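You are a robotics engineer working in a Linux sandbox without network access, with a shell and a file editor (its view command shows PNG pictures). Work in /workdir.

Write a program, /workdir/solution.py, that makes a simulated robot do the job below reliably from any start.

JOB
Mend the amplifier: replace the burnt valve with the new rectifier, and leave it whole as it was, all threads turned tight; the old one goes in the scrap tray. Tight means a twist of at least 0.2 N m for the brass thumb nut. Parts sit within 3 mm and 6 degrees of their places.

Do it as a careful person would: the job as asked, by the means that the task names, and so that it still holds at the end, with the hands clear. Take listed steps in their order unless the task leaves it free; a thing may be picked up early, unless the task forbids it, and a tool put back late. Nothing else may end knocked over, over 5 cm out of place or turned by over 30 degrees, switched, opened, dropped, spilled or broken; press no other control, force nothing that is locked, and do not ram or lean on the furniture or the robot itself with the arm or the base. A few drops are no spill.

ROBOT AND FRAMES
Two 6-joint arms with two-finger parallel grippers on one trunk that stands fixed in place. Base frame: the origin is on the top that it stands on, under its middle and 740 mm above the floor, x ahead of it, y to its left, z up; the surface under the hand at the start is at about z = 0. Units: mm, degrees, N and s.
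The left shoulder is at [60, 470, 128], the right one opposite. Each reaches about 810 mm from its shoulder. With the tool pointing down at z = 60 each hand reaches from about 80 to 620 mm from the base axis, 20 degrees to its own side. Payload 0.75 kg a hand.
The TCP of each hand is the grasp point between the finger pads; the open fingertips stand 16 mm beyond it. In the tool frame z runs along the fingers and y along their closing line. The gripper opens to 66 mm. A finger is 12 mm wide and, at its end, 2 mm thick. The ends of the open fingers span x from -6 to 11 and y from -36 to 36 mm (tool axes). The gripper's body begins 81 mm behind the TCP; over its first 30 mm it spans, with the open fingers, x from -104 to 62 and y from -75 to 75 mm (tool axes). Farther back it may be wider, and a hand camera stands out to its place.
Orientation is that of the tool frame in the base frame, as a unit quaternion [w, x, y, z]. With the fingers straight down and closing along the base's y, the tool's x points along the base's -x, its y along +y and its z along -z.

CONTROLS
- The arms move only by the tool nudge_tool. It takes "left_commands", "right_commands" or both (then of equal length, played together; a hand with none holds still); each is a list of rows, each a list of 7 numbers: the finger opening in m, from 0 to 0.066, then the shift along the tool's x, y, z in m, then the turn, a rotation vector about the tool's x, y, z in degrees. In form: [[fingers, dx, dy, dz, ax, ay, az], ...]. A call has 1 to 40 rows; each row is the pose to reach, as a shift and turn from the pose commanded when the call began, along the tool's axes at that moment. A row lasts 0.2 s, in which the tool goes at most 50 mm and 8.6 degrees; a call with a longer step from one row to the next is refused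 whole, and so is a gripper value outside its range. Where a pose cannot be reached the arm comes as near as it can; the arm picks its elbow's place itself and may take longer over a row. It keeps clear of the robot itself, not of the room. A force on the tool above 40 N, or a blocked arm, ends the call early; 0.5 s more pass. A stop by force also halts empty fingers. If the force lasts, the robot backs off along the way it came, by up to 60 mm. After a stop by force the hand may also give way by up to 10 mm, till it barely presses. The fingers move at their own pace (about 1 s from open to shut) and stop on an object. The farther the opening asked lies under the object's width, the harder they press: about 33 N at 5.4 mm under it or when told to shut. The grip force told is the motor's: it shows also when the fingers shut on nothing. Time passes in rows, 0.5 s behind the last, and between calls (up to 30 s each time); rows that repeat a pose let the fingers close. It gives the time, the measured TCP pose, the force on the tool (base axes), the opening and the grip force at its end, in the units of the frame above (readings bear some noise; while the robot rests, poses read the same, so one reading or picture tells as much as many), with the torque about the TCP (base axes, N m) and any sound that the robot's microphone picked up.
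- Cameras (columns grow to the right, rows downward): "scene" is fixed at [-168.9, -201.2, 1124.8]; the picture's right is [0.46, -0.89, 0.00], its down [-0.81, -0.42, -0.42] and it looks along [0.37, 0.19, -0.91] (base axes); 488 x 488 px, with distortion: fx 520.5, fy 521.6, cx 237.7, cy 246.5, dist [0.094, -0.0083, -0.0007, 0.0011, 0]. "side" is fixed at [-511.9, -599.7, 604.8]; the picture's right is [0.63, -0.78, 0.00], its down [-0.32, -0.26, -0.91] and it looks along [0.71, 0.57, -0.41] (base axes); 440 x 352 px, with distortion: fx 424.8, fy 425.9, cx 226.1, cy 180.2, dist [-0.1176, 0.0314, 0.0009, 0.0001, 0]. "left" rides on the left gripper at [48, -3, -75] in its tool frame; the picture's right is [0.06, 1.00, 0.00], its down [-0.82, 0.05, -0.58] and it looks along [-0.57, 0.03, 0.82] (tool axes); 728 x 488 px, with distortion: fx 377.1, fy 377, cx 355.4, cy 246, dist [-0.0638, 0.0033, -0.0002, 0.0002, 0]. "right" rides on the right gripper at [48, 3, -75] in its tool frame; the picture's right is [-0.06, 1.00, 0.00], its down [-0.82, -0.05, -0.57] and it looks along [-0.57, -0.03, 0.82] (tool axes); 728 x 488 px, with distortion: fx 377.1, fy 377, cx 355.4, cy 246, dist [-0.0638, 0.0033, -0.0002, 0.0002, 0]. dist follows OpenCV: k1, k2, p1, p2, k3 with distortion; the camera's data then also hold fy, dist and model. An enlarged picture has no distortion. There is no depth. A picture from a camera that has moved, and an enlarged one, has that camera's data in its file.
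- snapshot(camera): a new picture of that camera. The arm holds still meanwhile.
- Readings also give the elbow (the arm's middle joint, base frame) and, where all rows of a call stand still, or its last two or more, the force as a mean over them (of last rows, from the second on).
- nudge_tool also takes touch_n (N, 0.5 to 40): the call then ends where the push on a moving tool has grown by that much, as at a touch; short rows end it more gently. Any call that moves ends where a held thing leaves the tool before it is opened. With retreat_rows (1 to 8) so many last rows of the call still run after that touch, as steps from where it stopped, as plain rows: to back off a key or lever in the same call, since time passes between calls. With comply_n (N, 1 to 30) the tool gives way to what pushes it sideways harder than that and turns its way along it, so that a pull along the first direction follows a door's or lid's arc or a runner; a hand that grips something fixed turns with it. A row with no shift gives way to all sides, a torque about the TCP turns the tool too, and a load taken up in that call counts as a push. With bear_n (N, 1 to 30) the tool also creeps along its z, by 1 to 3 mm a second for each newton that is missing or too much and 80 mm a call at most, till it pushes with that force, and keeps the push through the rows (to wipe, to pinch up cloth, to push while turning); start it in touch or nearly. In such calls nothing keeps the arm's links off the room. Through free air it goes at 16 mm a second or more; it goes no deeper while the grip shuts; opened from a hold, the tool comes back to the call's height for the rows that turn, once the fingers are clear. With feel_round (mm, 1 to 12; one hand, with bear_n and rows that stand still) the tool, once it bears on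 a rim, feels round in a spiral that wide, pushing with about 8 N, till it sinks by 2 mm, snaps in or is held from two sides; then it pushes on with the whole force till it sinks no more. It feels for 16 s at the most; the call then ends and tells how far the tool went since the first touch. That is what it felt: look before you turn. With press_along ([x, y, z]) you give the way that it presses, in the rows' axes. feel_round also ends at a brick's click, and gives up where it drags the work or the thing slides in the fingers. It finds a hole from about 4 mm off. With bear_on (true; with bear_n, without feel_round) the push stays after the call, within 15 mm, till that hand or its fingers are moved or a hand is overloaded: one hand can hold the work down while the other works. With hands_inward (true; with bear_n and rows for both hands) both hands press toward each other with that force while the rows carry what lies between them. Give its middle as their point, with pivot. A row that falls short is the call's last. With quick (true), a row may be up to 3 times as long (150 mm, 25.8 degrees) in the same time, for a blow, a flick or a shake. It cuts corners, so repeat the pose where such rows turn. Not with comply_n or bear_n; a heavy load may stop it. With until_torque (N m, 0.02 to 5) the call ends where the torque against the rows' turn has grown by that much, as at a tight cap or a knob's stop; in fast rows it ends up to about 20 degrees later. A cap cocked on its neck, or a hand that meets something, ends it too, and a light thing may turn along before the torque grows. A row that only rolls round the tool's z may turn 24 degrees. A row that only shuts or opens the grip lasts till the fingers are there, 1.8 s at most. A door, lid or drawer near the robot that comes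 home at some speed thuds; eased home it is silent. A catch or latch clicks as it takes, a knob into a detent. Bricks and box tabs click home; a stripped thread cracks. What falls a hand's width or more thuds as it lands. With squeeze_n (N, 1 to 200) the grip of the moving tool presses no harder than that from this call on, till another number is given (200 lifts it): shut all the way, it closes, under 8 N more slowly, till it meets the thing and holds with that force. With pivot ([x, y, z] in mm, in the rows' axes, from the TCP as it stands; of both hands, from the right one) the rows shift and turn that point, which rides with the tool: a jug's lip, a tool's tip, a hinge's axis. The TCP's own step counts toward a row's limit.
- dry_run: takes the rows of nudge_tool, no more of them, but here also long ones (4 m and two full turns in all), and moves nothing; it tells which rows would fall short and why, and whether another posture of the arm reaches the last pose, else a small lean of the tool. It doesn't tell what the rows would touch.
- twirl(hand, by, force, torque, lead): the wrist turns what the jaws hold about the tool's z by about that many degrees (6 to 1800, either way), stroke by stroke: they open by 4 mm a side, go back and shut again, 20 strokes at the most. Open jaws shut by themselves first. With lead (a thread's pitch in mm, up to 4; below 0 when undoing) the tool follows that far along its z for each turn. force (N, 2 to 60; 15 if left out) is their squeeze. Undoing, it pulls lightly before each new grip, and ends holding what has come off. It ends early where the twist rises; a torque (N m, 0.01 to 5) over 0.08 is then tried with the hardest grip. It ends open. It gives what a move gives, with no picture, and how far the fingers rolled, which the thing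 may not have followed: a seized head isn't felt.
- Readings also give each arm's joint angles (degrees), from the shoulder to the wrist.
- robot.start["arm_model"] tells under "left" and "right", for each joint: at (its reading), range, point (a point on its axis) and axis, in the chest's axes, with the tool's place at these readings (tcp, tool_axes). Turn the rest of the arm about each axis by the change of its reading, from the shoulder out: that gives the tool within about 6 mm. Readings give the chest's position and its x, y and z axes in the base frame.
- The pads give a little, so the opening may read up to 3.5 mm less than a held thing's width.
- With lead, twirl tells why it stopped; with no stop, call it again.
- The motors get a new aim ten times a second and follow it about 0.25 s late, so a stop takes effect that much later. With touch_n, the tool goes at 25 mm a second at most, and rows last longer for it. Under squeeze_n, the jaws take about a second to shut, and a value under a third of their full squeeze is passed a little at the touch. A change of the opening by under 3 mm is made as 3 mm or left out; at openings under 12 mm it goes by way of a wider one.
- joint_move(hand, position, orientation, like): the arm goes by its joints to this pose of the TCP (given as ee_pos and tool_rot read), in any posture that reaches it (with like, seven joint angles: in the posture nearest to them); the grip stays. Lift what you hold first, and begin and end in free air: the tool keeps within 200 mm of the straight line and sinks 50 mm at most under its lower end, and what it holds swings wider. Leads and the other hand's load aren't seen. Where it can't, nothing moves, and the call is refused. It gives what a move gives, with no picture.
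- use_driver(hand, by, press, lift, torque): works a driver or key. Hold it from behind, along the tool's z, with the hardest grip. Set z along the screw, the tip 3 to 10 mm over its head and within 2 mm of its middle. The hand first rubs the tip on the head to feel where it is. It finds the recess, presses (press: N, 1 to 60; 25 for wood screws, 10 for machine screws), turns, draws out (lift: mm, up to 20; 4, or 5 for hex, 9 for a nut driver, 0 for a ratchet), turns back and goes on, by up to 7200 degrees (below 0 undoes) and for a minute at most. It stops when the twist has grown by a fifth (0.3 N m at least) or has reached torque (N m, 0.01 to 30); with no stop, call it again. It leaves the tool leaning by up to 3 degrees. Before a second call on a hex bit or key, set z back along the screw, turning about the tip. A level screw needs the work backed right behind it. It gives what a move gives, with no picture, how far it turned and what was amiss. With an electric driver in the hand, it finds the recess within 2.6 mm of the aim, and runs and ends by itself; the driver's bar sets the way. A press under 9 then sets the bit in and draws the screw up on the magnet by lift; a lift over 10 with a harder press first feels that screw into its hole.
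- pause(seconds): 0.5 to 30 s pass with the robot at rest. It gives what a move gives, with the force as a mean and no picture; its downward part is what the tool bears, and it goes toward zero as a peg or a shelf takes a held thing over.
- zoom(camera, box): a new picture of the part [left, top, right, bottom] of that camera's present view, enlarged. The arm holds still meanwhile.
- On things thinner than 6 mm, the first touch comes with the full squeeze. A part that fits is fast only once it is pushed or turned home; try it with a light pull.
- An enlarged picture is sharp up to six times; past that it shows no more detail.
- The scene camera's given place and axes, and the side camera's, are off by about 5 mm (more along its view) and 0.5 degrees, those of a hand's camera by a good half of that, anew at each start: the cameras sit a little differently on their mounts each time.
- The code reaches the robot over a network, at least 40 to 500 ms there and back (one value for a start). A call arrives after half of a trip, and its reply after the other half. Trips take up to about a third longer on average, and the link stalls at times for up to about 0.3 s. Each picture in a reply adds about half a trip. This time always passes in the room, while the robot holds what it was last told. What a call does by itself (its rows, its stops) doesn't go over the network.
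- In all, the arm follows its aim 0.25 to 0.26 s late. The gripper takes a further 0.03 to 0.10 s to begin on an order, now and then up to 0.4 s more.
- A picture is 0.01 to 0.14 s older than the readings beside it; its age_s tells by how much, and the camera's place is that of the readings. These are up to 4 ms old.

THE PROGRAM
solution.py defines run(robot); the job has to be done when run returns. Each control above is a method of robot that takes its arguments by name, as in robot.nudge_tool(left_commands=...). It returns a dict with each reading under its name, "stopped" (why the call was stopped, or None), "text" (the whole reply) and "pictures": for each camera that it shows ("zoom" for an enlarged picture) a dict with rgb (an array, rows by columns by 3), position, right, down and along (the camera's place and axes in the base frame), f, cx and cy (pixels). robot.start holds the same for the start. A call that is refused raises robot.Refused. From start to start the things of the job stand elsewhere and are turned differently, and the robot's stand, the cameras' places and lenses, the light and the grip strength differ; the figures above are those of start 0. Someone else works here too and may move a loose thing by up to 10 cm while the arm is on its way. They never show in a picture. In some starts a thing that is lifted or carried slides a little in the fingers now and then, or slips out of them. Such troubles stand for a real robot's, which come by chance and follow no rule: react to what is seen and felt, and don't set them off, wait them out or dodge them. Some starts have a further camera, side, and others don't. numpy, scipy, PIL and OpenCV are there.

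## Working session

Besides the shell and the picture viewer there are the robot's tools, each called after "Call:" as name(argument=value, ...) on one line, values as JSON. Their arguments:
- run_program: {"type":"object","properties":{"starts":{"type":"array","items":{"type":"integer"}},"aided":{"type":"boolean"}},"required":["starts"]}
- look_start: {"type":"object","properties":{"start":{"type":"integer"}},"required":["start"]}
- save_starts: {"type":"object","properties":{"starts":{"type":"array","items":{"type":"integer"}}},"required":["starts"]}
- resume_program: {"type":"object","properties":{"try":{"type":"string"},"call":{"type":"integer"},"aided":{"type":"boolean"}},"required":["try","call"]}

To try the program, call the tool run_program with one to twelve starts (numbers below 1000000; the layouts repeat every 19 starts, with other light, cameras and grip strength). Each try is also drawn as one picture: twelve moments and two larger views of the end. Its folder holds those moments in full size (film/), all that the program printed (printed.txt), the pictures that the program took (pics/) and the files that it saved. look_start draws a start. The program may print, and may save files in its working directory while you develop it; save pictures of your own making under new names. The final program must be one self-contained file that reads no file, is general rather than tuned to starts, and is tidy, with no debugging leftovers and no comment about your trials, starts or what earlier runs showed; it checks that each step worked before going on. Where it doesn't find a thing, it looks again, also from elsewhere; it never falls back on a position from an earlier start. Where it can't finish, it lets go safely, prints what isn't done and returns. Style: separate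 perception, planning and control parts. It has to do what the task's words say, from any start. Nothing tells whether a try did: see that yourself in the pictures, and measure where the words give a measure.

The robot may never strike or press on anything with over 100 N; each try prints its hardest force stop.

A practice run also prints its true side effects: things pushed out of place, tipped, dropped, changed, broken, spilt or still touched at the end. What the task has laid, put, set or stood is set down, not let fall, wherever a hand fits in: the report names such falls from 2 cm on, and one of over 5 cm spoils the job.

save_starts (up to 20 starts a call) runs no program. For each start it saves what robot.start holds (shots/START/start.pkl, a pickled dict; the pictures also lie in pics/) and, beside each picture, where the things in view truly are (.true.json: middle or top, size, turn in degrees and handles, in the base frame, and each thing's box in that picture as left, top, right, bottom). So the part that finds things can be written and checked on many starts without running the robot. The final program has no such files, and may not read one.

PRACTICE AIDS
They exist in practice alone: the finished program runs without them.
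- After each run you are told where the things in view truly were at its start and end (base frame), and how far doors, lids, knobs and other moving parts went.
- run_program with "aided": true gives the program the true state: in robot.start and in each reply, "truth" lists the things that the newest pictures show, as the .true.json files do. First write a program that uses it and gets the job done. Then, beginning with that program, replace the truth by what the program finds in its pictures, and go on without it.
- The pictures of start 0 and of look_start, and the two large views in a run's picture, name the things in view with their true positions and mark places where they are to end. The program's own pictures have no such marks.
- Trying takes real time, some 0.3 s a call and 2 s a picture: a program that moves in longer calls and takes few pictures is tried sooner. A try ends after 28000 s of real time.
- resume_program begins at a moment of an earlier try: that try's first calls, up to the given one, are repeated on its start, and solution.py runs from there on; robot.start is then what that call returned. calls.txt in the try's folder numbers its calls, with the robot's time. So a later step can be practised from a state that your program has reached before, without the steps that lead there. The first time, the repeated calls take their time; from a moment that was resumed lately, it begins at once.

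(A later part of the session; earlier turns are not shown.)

View /workdir/w/m1.png

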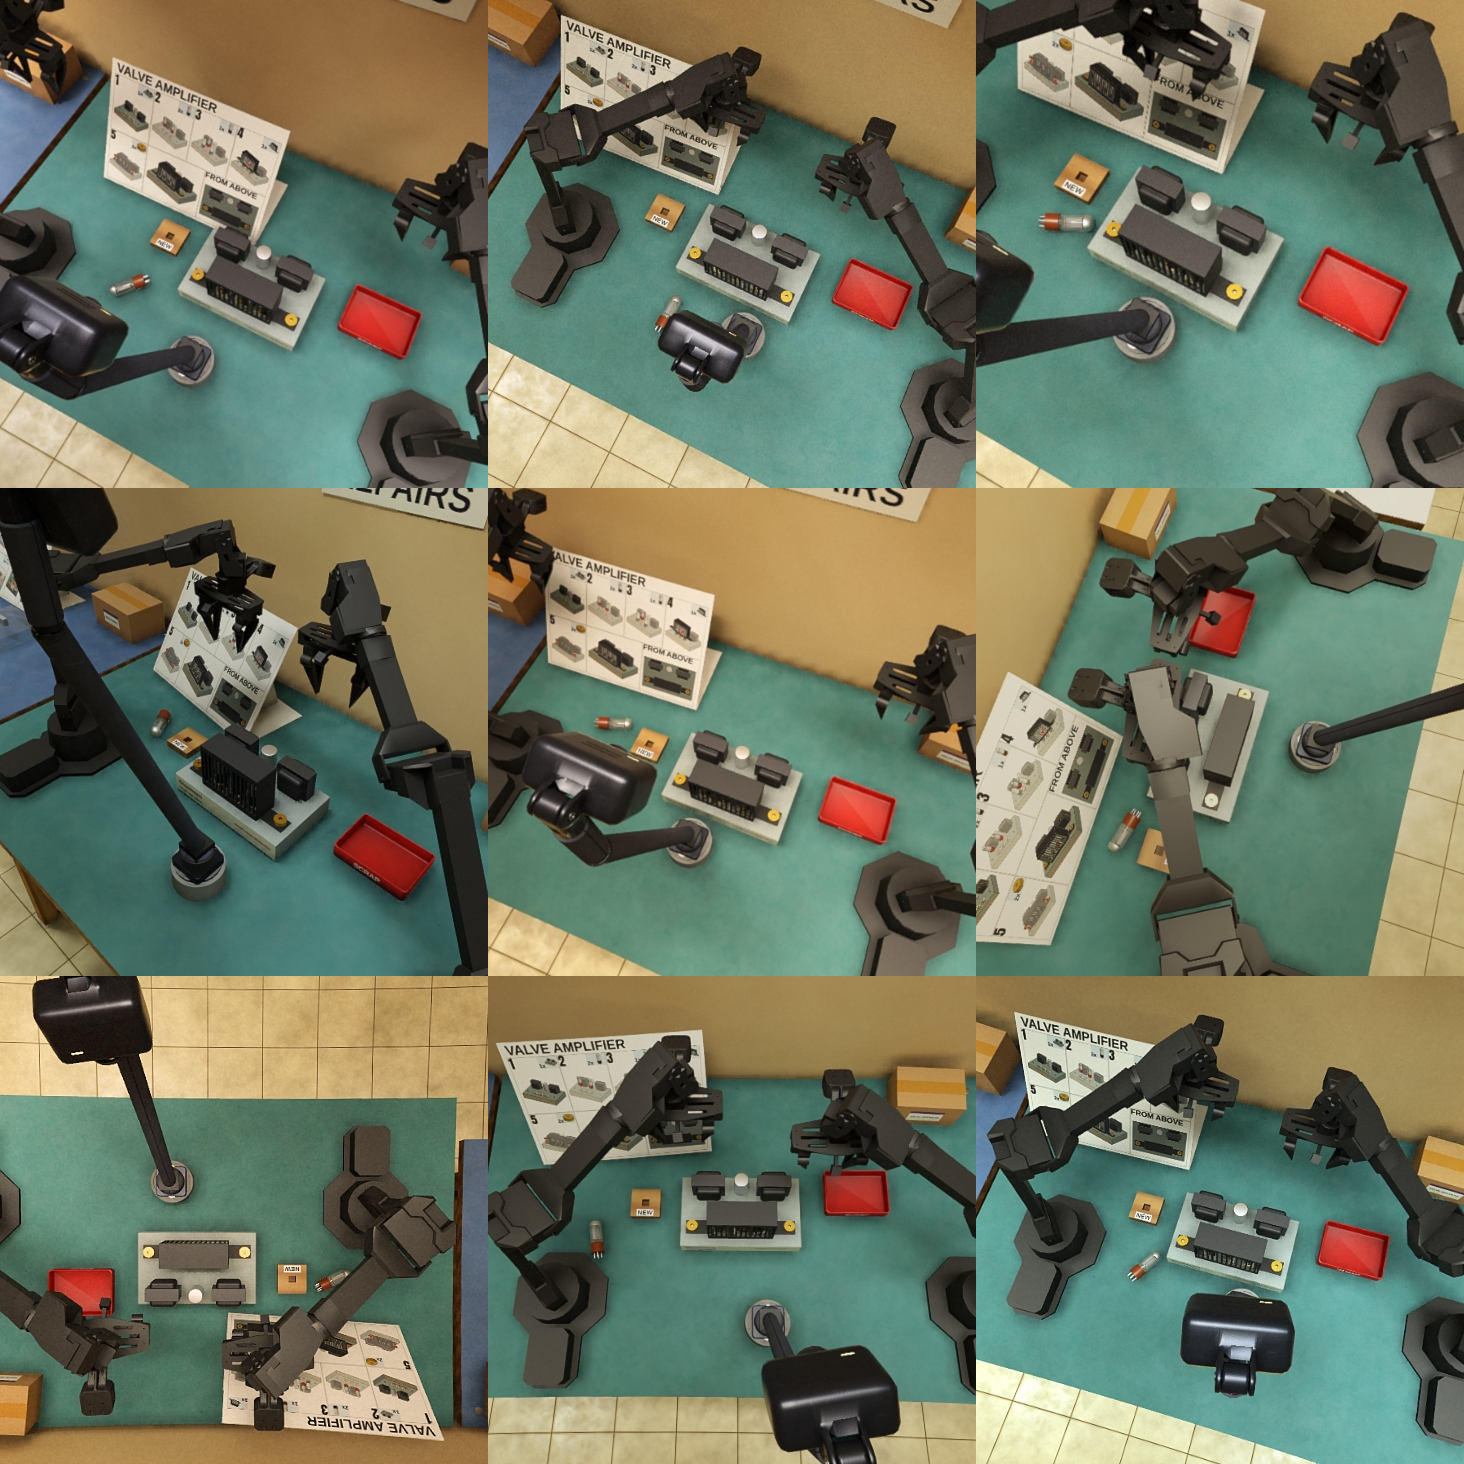

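View /workdir/w/m2.png

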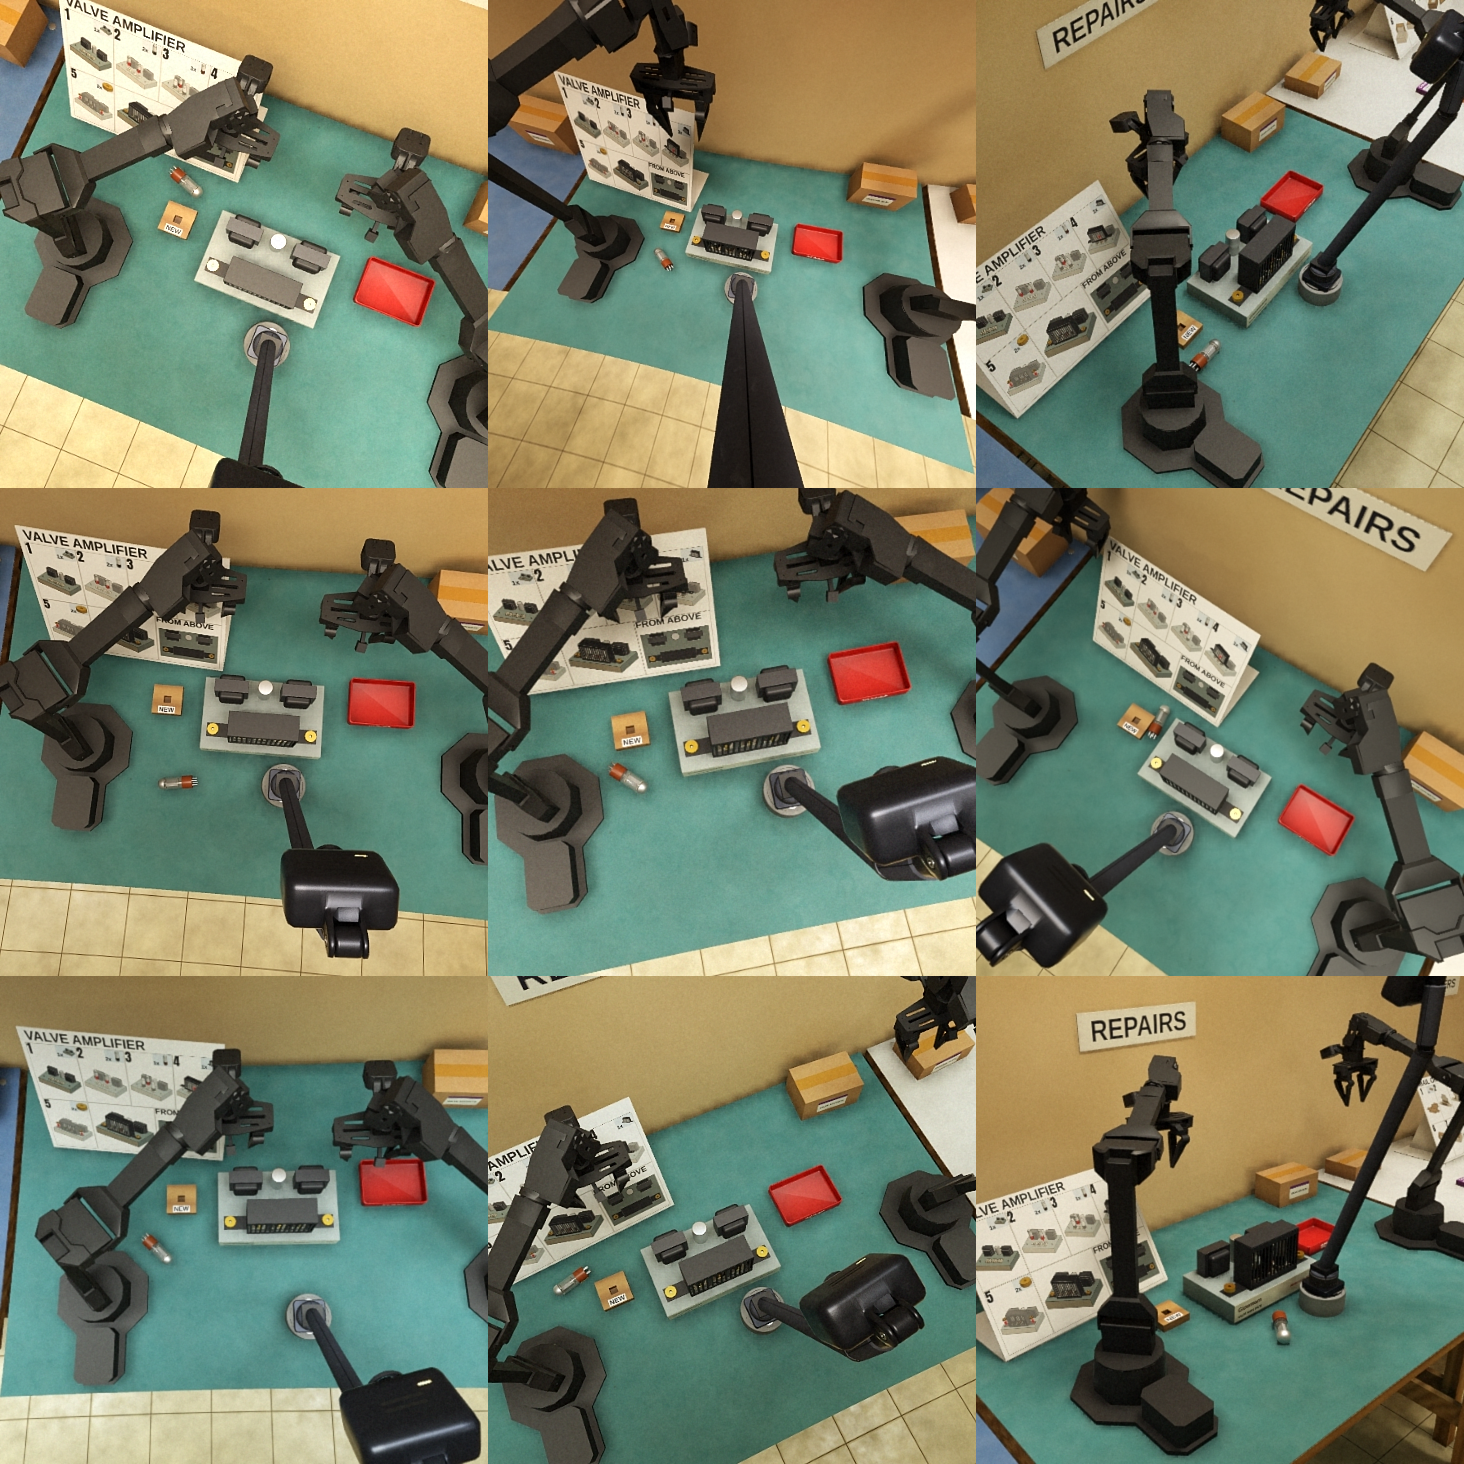

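```bash
cd /workdir; python3 -c "
import cv2, numpy as np
ims=[cv2.imread(f'shots/{s}/pics/000_side.png') for s in range(19)]
print([i.shape for i in ims])
cv2.imwrite('w/m3.png',np.vstack([np.hstack(ims[i*4:i*4+4]) for i in range(4)]))
"
```

```text
[(352, 440, 3), (352, 440, 3), (352, 440, 3), (352, 440, 3), (352, 440, 3), (352, 440, 3), (352, 440, 3), (352, 440, 3), (352, 440, 3), (352, 440, 3), (352, 440, 3), (352, 440, 3), (352, 440, 3), (352, 440, 3), (352, 440, 3), (352, 440, 3), (352, 440, 3), (352, 440, 3), (352, 440, 3)]
```

View /workdir/w/m3.png

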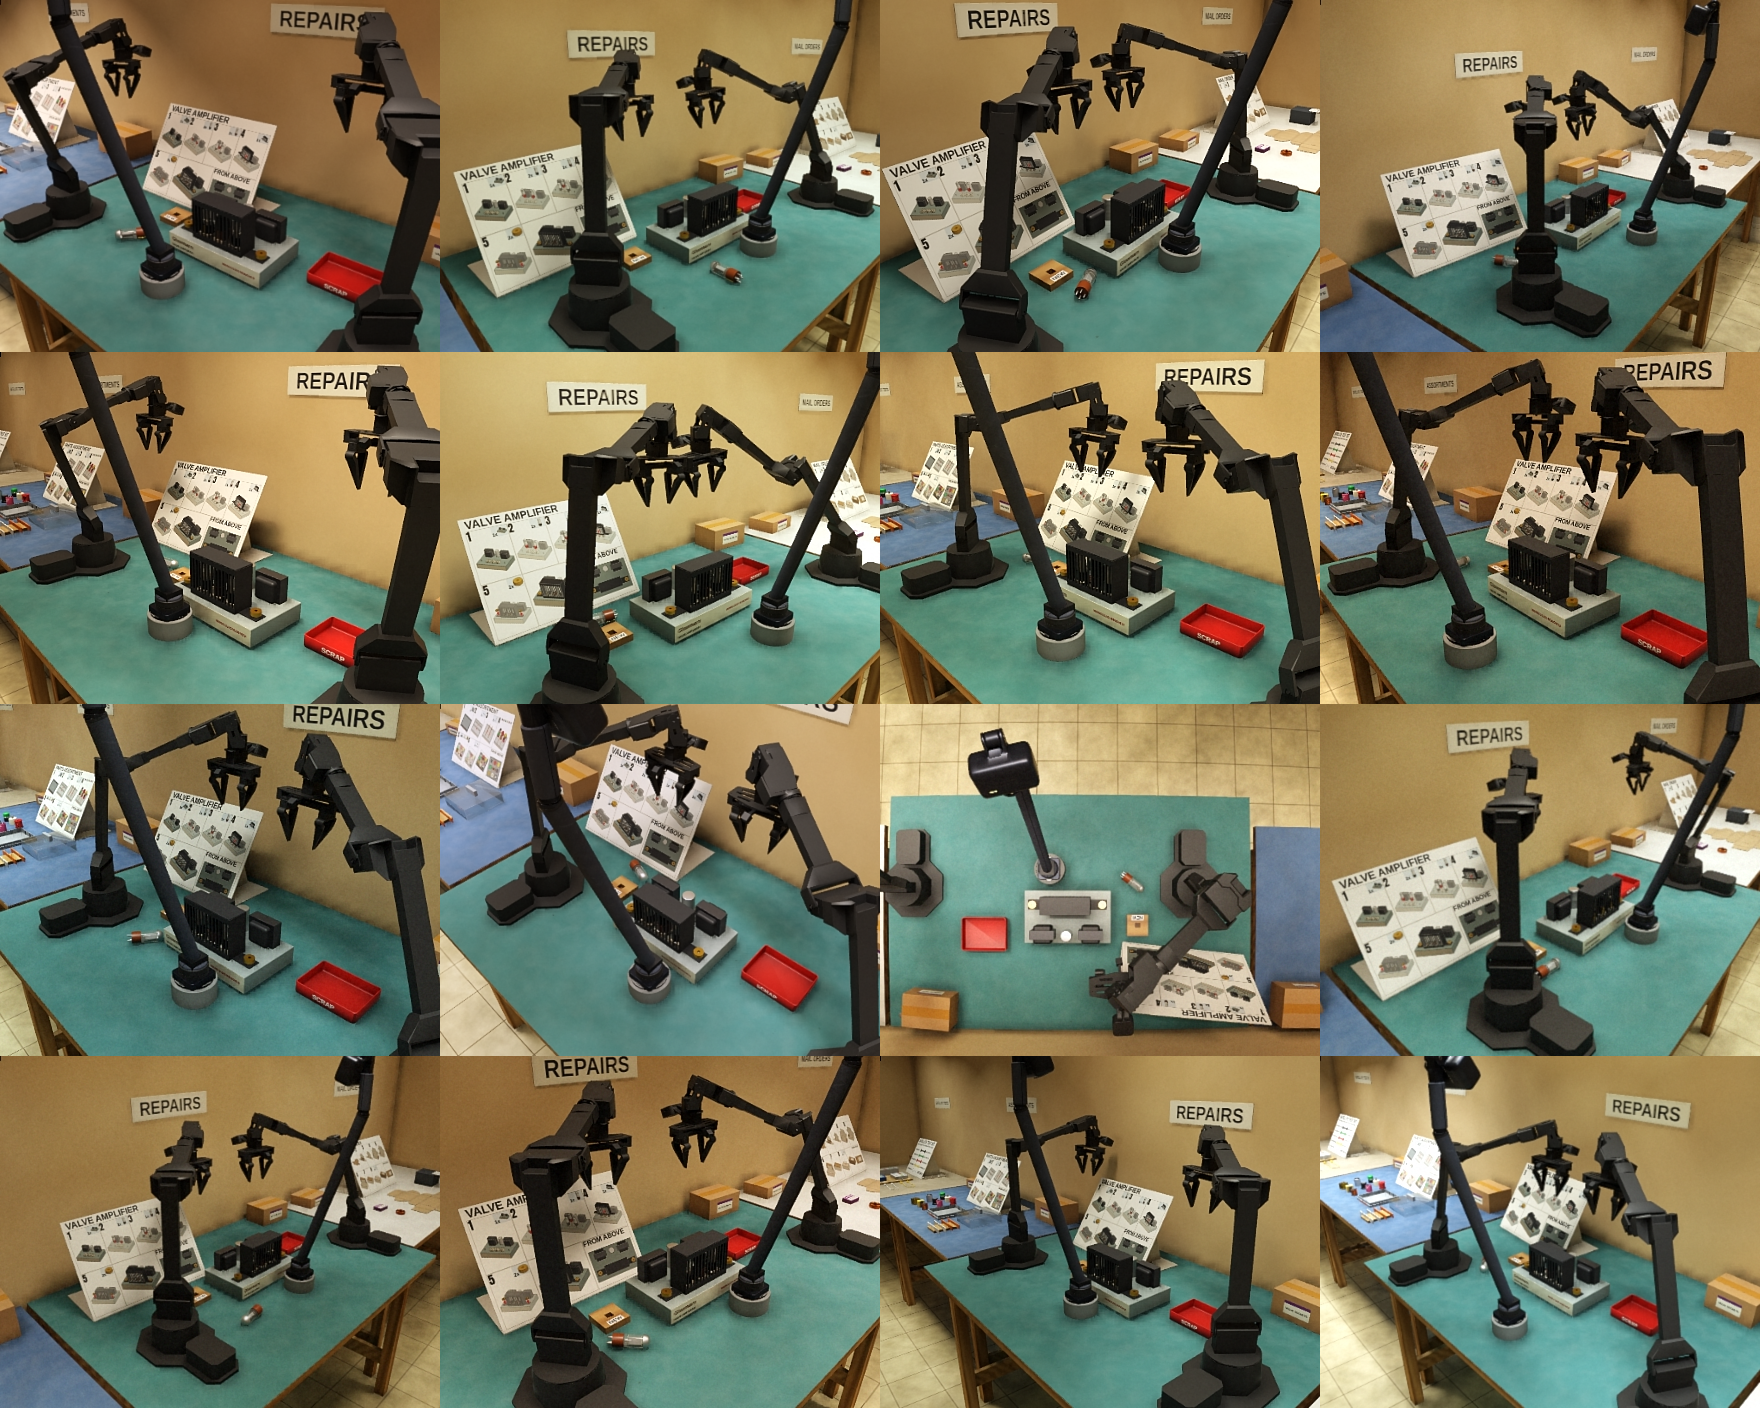

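```bash
cd /workdir; cat > solution.py <<'E'
import numpy as np, cv2
def run(robot):
    def z(cam,box,name):
        r=robot.zoom(camera=cam,box=box)
        p=r['pictures']['zoom']
        print(name,{k:(v if k!='rgb' else v.shape) for k,v in p.items()}, r['text'])
    z('scene',[100,55,295,250],'leaf')
    z('scene',[100,80,200,180],'leaf1')
    z('scene',[190,100,290,200],'leaf2')
    z('scene',[100,130,200,230],'leaf3')
    z('scene',[185,155,275,245],'leaf4')
    z('scene',[105,215,195,305],'rect')
    z('scene',[170,210,330,370],'amp')
    z('side',[165,180,305,300],'amp')
    print([m for m in dir(robot) if not m.startswith('_')])
    print(robot.start.get('truth'))
E
```

```text
(no output)
```

Call:
run_program(starts=[0], aided=true)

```text
start 0: the program ran to its end; ended at 1 s after 8 calls; force stops 0; side effects: none; picture: runs/002_start0/film.png
truly, at the start (base frame, mm): valve cage middle [165.0, -40.0, 103.0], turned -90.0 degrees; output valve middle [165.0, 6.0, 99.0], turned -90.0 degrees; output valve middle [165.0, -86.0, 99.0], turned -90.0 degrees; rectifier middle [88.0, 211.0, 14.0], turned -136.0 degrees; brass thumb nut middle [165.0, 72.0, 60.0], turned -90.0 degrees; brass thumb nut middle [165.0, -152.0, 60.0], turned -90.0 degrees; burnt valve middle [165.0, -40.0, 99.0], turned -90.0 degrees; amp scrap top [265.0, -320.0, 4.0], turned -90.0 degrees; scrap tray middle [265.0, -320.0, 15.0], turned -90.0 degrees; leaflet middle [402.0, 215.0, 133.0], turned -90.0 degrees; amplifier chassis middle [205.0, -40.0, 56.0], turned -90.0 degrees; valve stand middle [235.0, 190.0, 9.0], turned -90.0 degrees; valve socket carton middle [515.0, -500.0, 40.0], turned -94.0 degrees; mixed part carton middle [505.0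, 760.0, 50.0], turned -93.0 degrees
truly, at the end (base frame, mm): valve cage middle [165.0, -40.0, 103.0], turned -90.0 degrees; output valve middle [165.0, 6.0, 99.0], turned -90.0 degrees; output valve middle [165.0, -86.0, 99.0], turned -90.0 degrees; rectifier middle [88.0, 211.0, 14.0], turned -136.0 degrees; brass thumb nut middle [165.0, 72.0, 60.0], turned -90.0 degrees; brass thumb nut middle [165.0, -152.0, 60.0], turned -90.0 degrees; burnt valve middle [165.0, -40.0, 99.0], turned -90.0 degrees; amp scrap top [265.0, -320.0, 4.0], turned -90.0 degrees; scrap tray middle [265.0, -320.0, 15.0], turned -90.0 degrees; leaflet middle [402.0, 215.0, 133.0], turned -90.0 degrees; amplifier chassis middle [205.0, -40.0, 56.0], turned -90.0 degrees; valve stand middle [235.0, 190.0, 9.0], turned -90.0 degrees; valve socket carton middle [515.0, -500.0, 40.0], turned -94.0 degrees; mixed part carton middle [505.0, 760.0, 50.0], turned -93.0 degrees
 array([ 0.462 , -0.8869,  0.    ]), 'down': array([-0.8052, -0.4195, -0.4191]), 'along': array([ 0.3717,  0.1936, -0.9079]), 'f': 1592.2, 'cx': 206.7, 'cy': 111.9, 'age_s': 0.119, 'rgb': (488, 488, 3)} 3.06 times; it has an f, cx and cy of its own
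amp {'position': array([-511.9, -599.7,  604.8]), 'right': array([ 0.629 , -0.7774,  0.    ]), 'down': array([-0.3192, -0.2583, -0.9118]), 'along': array([ 0.7088,  0.5735, -0.4106]), 'f': 1229.4, 'cx': 193.8, 'cy': 0.4, 'age_s': 0.118, 'rgb': (351, 440, 3)} 2.89 times; it has an f, cx and cy of its own
['Refused', 'start']
[{'name': 'valve cage', 'centre': [165.0, -40.0, 103.0], 'size': [254.0, 54.0, 106.0], 'yaw': -90.0, 'tilt': 0, 'foot_top_z': [50.0, 156.0]}, {'name': 'output valve', 'centre': [165.0, 6.0, 99.0], 'size': [30.0, 30.0, 94.0], 'yaw': -90.0, 'tilt': 0, 'foot_top_z': [52.0, 146.0]}, {'name': 'output valve', 'centre': [165.0, -86.0, 99.0], 'size': [30.0, 30.0, 94.0], 'yaw': -90.0, 'tilt': 0, 'foot_top_z': [52.0, 146.0]}, {'name': 'rectifier', 'centre': [88.0, 211.0, 14.0], 'size': [30.0, 30.0, 94.0], 'yaw': -136.0, 'tilt': 93, 'foot_top_z': [-8.0, 37.0]}, {'name': 'brass thumb nut', 'centre': [165.0, 72.0, 60.0], 'size': [26.0, 26.0, 13.0], 'yaw': -90.0, 'tilt': 0, 'foot_top_z': [53.0, 66.0]}, {'name': 'brass thumb nut', 'centre': [165.0, -152.0, 60.0], 'size': [26.0, 26.0, 13.0], 'yaw': -90.0, 'tilt': 0, 'foot_top_z': [53.0, 66.0]}, {'name': 'burnt valve', 'centre': [165.0, -40.0, 99.0], 'size': [30.0, 30.0, 94.0], 'yaw': -90.0, 'tilt': 0, 'foot_top_z': [52.0, 146.0]}, {'name': 'amp scrap', 'top': [265.0, -320.0, 4.0], 'size': [144.0, 104.0], 'yaw': -90.0}, {'name': 'scrap tray', 'centre': [265.0, -320.0, 15.0], 'size': [150.0, 110.0, 30.0], 'yaw': -90.0, 'tilt': 0, 'foot_top_z': [0.0, 30.0]}, {'name': 'leaflet', 'centre': [402.0, 215.0, 133.0], 'size': [420.0, 193.0, 265.0], 'yaw': -90.0, 'tilt': 0, 'foot_top_z': [0.0, 265.0]}, {'name': 'amplifier chassis', 'centre': [205.0, -40.0, 56.0], 'size': [280.0, 170.0, 112.0], 'yaw': -90.0, 'tilt': 0, 'foot_top_z':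 [0.0, 112.0]}, {'name': 'valve stand', 'centre': [235.0, 190.0, 9.0], 'size': [70.0, 70.0, 18.0], 'yaw': -90.0, 'tilt': 0, 'foot_top_z': [0.0, 18.0]}, {'name': 'valve socket carton', 'centre': [515.0, -500.0, 40.0], 'size': [160.0, 110.0, 80.0], 'yaw': -94.0, 'tilt': 0, 'foot_top_z': [0.0, 80.0]}, {'name': 'mixed part carton', 'centre': [505.0, 760.0, 50.0], 'size': [200.0, 130.0, 100.0], 'yaw': -93.0, 'tilt': 0, 'foot_top_z': [0.0, 100.0]}]
```

```bash
cd /workdir; ls -R runs/002_start0; cat runs/002_start0/calls.txt; cat > w/mont.py <<'E'
import sys, cv2, numpy as np
def mont(files,out,cols=3,scale=1.0,label=True):
    ims=[cv2.imread(f) if isinstance(f,str) else f for f in files]
    if scale!=1: ims=[cv2.resize(i,None,fx=scale,fy=scale,interpolation=cv2.INTER_AREA if scale<1 else cv2.INTER_CUBIC) for i in ims]
    H=max(i.shape[0] for i in ims); W=max(i.shape[1] for i in ims)
    rows=(len(ims)+cols-1)//cols
    M=np.zeros((rows*H,cols*W,3),np.uint8)
    for k,i in enumerate(ims):
        M[k//cols*H:k//cols*H+i.shape[0],k%cols*W:k%cols*W+i.shape[1]]=i
        if label and isinstance(files[k],str): cv2.putText(M,files[k].split('/')[-1][:-4],(k%cols*W+3,k//cols*H+14),0,0.45,(0,255,255),1)
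    cv2.imwrite(out,M)
if __name__=='__main__':
    mont(sys.argv[4:],sys.argv[1],int(sys.argv[2]),float(sys.argv[3]))
E
python3 w/mont.py w/a.png 3 1 runs/002_start0/pics/*zoom*.png
```

```text
runs/002_start0:
calls.txt
film
film.png
pics
printed.txt
solution.py

runs/002_start0/film:
00_0s.png
01_0s.png
02_0s.png
03_0s.png
04_0s.png
05_0s.png
06_1s.png
07_1s.png
08_1s.png
09_1s.png
10_1s.png
11_1s.png

runs/002_start0/pics:
000_left.json
000_left.png
000_right.json
000_right.png
000_scene.json
000_scene.png
000_side.json
000_side.png
001_zoom.json
001_zoom.png
002_zoom.json
002_zoom.png
003_zoom.json
003_zoom.png
004_zoom.json
004_zoom.png
005_zoom.json
005_zoom.png
006_zoom.json
006_zoom.png
007_zoom.json
007_zoom.png
008_zoom.json
008_zoom.png
1 0.1 s zoom
2 0.3 s zoom
3 0.5 s zoom
4 0.6 s zoom
5 0.8 s zoom
6 0.9 s zoom
7 1.1 s zoom
8 1.3 s zoom
```

View /workdir/w/a.png

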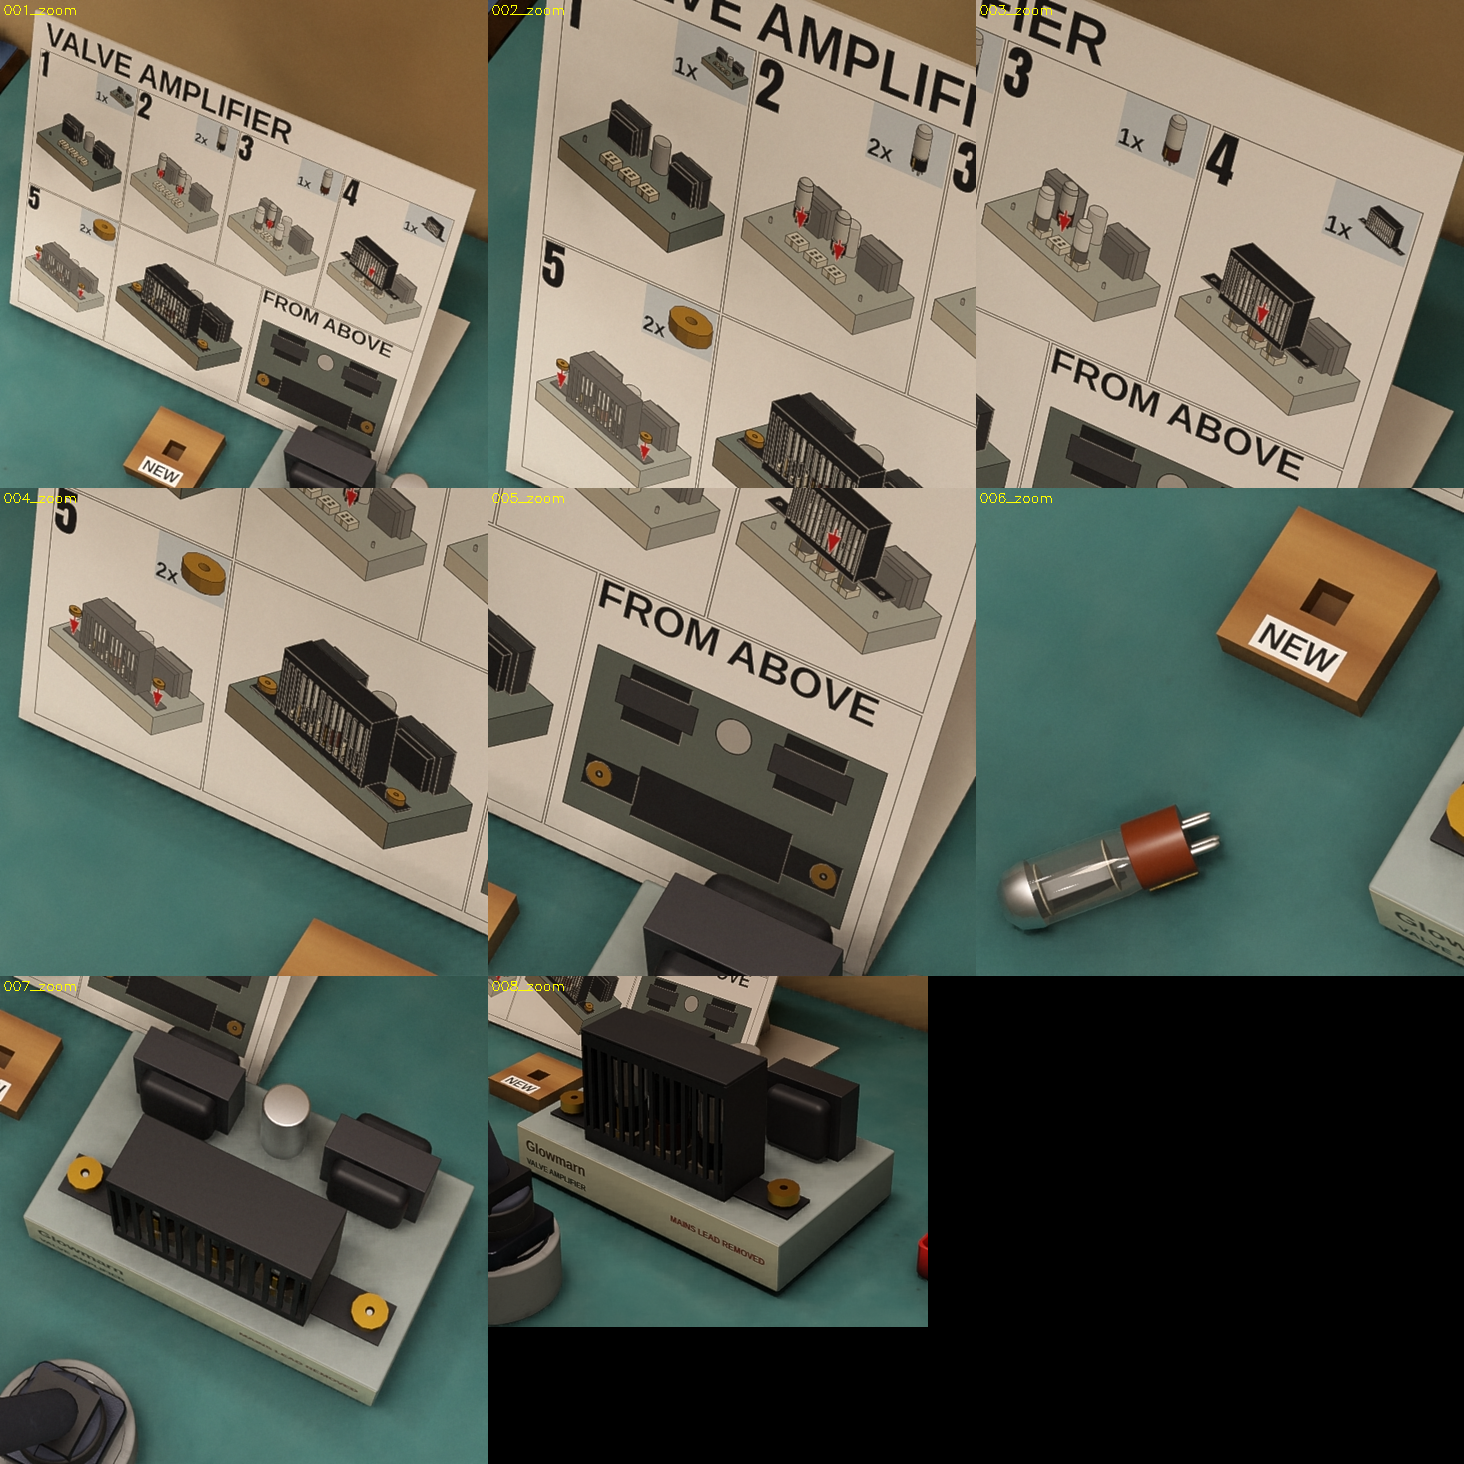

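```bash
cd /workdir; cat > w/lib0.py <<'E'
import numpy as np, cv2, pickle
from scipy.spatial.transform import Rotation as Rot
np.set_printoptions(precision=2,suppress=True,linewidth=160)
def q2m(q): return Rot.from_quat([q[1],q[2],q[3],q[0]]).as_matrix()
def m2q(R):
    x,y,z,w=Rot.from_matrix(R).as_quat(); return [w,x,y,z]
def rv(v): return Rot.from_rotvec(np.radians(v)).as_matrix()
def vr(R): return np.degrees(Rot.from_matrix(R).as_rotvec())
DOWN=np.diag([-1.,1,-1])
def down(yaw): return rv([0,0,yaw])@DOWN
LOG=[]
class Arm:
    def __init__(s,robot,side):
        s.robot=robot; s.side=side; s.take(robot.start); s.g=min(66,robot.start[side+'_grip_width'])
    def take(s,r):
        s.r=r
        if s.side+'_ee_pos' in r:
            s.p=np.array(r[s.side+'_ee_pos']); s.R=q2m(r[s.side+'_tool_rot']); s.q=np.array(r[s.side+'_joint angles']); s.f=np.array(r[s.side+'_force']); s.t=np.array(r[s.side+'_ft_torque']); s.w=r[s.side+'_grip_width']
        LOG.append({k:v for k,v in r.items() if k!='pictures'})
        return r
    def rows(s,rows,**kw):
        return s.take(s.robot.nudge_tool(**{s.side+'_commands':[[float(x) for x in r] for r in rows]},**kw))
    def goto(s,p,R,g=None,step=40,astep=8,**kw):
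        if g is not None: s.g=g
        d=s.R.T@(np.array(p,float)-s.p); a=vr(s.R.T@R)
        n=int(max(1,np.ceil(np.linalg.norm(d)/step),np.ceil(np.linalg.norm(a)/astep)))
        return s.rows([[s.g/1000,*(d*(i+1)/n/1000),*(a*(i+1)/n)] for i in range(n)],**kw)
    def show(s,tag=''):
        print(tag,s.side,'p',s.p,'z',s.R[:,2].round(3),'yaw %.1f'%np.degrees(np.arctan2(-s.R[1,0],-s.R[0,0])),'F',s.f,'T',s.t,'w',s.w,'stop',s.r.get('stopped'))
def zoom(robot,cam,box):
    return robot.zoom(camera=cam,box=[int(b) for b in box])['pictures']['zoom']
def proj(c,P):
    d=np.array(P,float)-c['position']; x=d@c['right']/(d@c['along']); y=d@c['down']/(d@c['along'])
    k=c.get('dist')
    if k is not None:
        r2=x*x+y*y; g=1+k[0]*r2+k[1]*r2*r2
        x,y=x*g+2*k[2]*x*y+k[3]*(r2+2*x*x), y*g+k[2]*(r2+2*y*y)+2*k[3]*x*y
    return np.stack([c['f']*x+c['cx'],c.get('fy',c['f'])*y+c['cy']],-1)
def zoom_at(robot,cam,c,P,half):
    u=proj(c,P); h=half*c['f']/((np.array(P)-c['position'])@c['along']); H,W=c['rgb'].shape[:2]
    return zoom(robot,cam,[max(0,u[0]-h*W/H),max(0,u[1]-h),min(W,u[0]+h*W/H),min(H,u[1]+h)])
def dump(): pickle.dump(LOG,open('log.pkl','wb'))
E
cat > w/e.py <<'E'
def run(robot):
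    L=Arm(robot,'left'); P=robot.start['pictures']
    r=L.goto([200,250,250],down(0)); print(r['text']); print(r.keys(), r['pictures'].keys())
    L.show()
    r=L.goto([200,250,250],down(0)); L.show()
    r=L.goto([100,230,150],down(0)); L.show()
    c=robot.snapshot(camera='left'); print(c.keys()); c=c['pictures']['left']
    zoom_at(robot,'left',c,[88,211,14],50)
    zoom_at(robot,'side',P['side'],L.p+[0,0,60],130)
    zoom_at(robot,'scene',P['scene'],L.p+[0,0,60],130)
    R=Arm(robot,'right')
    R.goto([250,-250,150],down(39)); R.goto([250,-250,150],down(39)); R.show()
    zoom_at(robot,'side',P['side'],R.p+[0,0,60],110)
    R.goto([250,-250,150],down(129),g=26); R.goto([250,-250,150],down(129)); R.show()
    zoom_at(robot,'side',P['side'],R.p+[0,0,60],110)
    R.goto([250,-250,150],down(39)); R.goto([250,-250,150],down(39)); R.show()
    zoom_at(robot,'side',P['side'],R.p+[0,0,60],110)
    robot.snapshot(camera='right')
    dump()
E
cat w/lib0.py w/e.py > solution.py
```

```text
(no output)
```

Call:
run_program(starts=[0])

```text
start 0: the program ran to its end; ended at 16 s after 17 calls; force stops 0; side effects: none; picture: runs/003_start0/film.png
truly, at the start (base frame, mm): valve cage middle [165.0, -40.0, 103.0], turned -90.0 degrees; output valve middle [165.0, 6.0, 99.0], turned -90.0 degrees; output valve middle [165.0, -86.0, 99.0], turned -90.0 degrees; rectifier middle [88.0, 211.0, 14.0], turned -136.0 degrees; brass thumb nut middle [165.0, 72.0, 60.0], turned -90.0 degrees; brass thumb nut middle [165.0, -152.0, 60.0], turned -90.0 degrees; burnt valve middle [165.0, -40.0, 99.0], turned -90.0 degrees; amp scrap top [265.0, -320.0, 4.0], turned -90.0 degrees; scrap tray middle [265.0, -320.0, 15.0], turned -90.0 degrees; leaflet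 middle [402.0, 215.0, 133.0], turned -90.0 degrees; amplifier chassis middle [205.0, -40.0, 56.0], turned -90.0 degrees; valve stand middle [235.0, 190.0, 9.0], turned -90.0 degrees; valve socket carton middle [515.0, -500.0, 40.0], turned -94.0 degrees; mixed part carton middle [505.0, 760.0, 50.0], turned -93.0 degrees
truly, at the end (base frame, mm): valve cage middle [165.0, -40.0, 103.0], turned -90.0 degrees; output valve middle [165.0, 6.0, 99.0], turned -90.0 degrees; output valve middle [165.0, -86.0, 99.0], turned -90.0 degrees; rectifier middle [88.0, 211.0, 14.0], turned -136.0 degrees; brass thumb nut middle [165.0, 72.0, 60.0], turned -90.0 degrees; brass thumb nut middle [165.0, -152.0, 60.0], turned -90.0 degrees; burnt valve middle [165.0, -40.0, 99.0], turned -90.0 degrees; amp scrap top [265.0, -320.0, 4.0], turned -90.0 degrees; scrap tray middle [265.0, -320.0, 15.0], turned -90.0 degrees; valve stand middle [235.0, 190.0, 9.0], turned -90.0 degrees; amplifier chassis middle [205.0, -40.0, 56.0], turned -90.0 degrees; leaflet middle [402.0, 215.0, 133.0], turned -90.0 degrees; valve socket carton middle [515.0, -500.0, 40.0], turned -94.0 degrees
clock: 2.1
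left_ee_pos: [200.2, 251.5, 251.3]
left_tool_rot: [0.002, 0.0, 1.0, 0.003]
left_force: [-0.5, 1.3, 0.7]
left_ft_torque: [0.06, 0.12, -0.1]
left_grip_width: 66.1
left_gripper_force: 0.1
left_joint angles: [57.6, -18.6, 0.0, 104.9, -0.3, 93.9, 57.5]
left_elbow: [39.0, 503.0, 431.0]
right_ee_pos: [288.6, -304.2, 359.8]
right_tool_rot: [-0.004, 0.0, 1.0, -0.005]
right_force: [-0.8, -0.9, -1.6]
right_ft_torque: [0.1, -0.05, 0.05]
right_grip_width: 66.1
right_gripper_force: 0.0
right_joint angles: [36.1, -8.8, 0.0, 74.0, -0.2, 115.5, 36.0]
right_elbow: [70.1, -463.0, 434.0]
left joints allow a turn about the tool's z of: [230.0, -110.0]
chest position: [0.1, 0.1, 127.9]
chest axes: [[1.0, 0.0, 0.0], [0.0, 1.0, 0.0], [0.0, 0.0, 1.0]]
dict_keys(['stopped', 'text', 'clock', 'left_ee_pos', 'left_tool_rot', 'left_force', 'left_ft_torque', 'left_grip_width', 'left_gripper_force', 'left_joint angles', 'left_elbow', 'right_ee_pos', 'right_tool_rot', 'right_force', 'right_ft_torque', 'right_grip_width', 'right_gripper_force', 'right_joint angles', 'right_elbow', "left joints allow a turn about the tool's z of", 'chest position', 'chest axes', 'pictures']) dict_keys([])
 left p [200.2 251.5 251.3] z [ 0.    0.01 -1.  ] yaw -0.0 F [-0.5  1.3  0.7] T [ 0.06  0.12 -0.1 ] w 66.1 stop None
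 left p [200.8 249.9 250.4] z [ 0.01  0.   -1.  ] yaw -0.0 F [0.9 0.6 2.6] T [ 0.06  0.08 -0.06] w 66.1 stop None
 left p [100.8 228.8 151.7] z [ 0.   -0.01 -1.  ] yaw -0.1 F [ 1.9 -0.4  2.9] T [ 0.04 -0.06 -0.13] w 66.1 stop None
dict_keys(['stopped', 'text', 'taken', 'pictures'])
 right p [ 250.  -249.6  149.1] z [-0.  0. -1.] yaw 39.4 F [-0.4  0.4  2.6] T [-0.12  0.   -0.09] w 66.1 stop None
 right p [ 250.  -250.   148.5] z [ 0. -0. -1.] yaw 129.4 F [-0.1  0.4  0.5] T [ 0.01 -0.15 -0.07] w 26.1 stop None
 right p [ 248.2 -250.5  148.7] z [-0.01 -0.   -1.  ] yaw 39.0 F [-2.6 -3.6 -2.4] T [-0.05 -0.06  0.1 ] w 26.1 stop None
```

```bash
cd /workdir; ls runs/003_start0 runs/003_start0/pics; python3 w/mont.py w/a.png 2 1 $(ls runs/003_start0/pics/*.png | grep -v 000_)
```

```text
runs/003_start0:
calls.txt
film
film.png
log.pkl
pics
printed.txt
solution.py

runs/003_start0/pics:
000_left.json
000_left.png
000_right.json
000_right.png
000_scene.json
000_scene.png
000_side.json
000_side.png
004_left.json
004_left.png
005_zoom.json
005_zoom.png
006_zoom.json
006_zoom.png
007_zoom.json
007_zoom.png
011_zoom.json
011_zoom.png
014_zoom.json
014_zoom.png
018_zoom.json
018_zoom.png
019_right.json
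019_right.png
```

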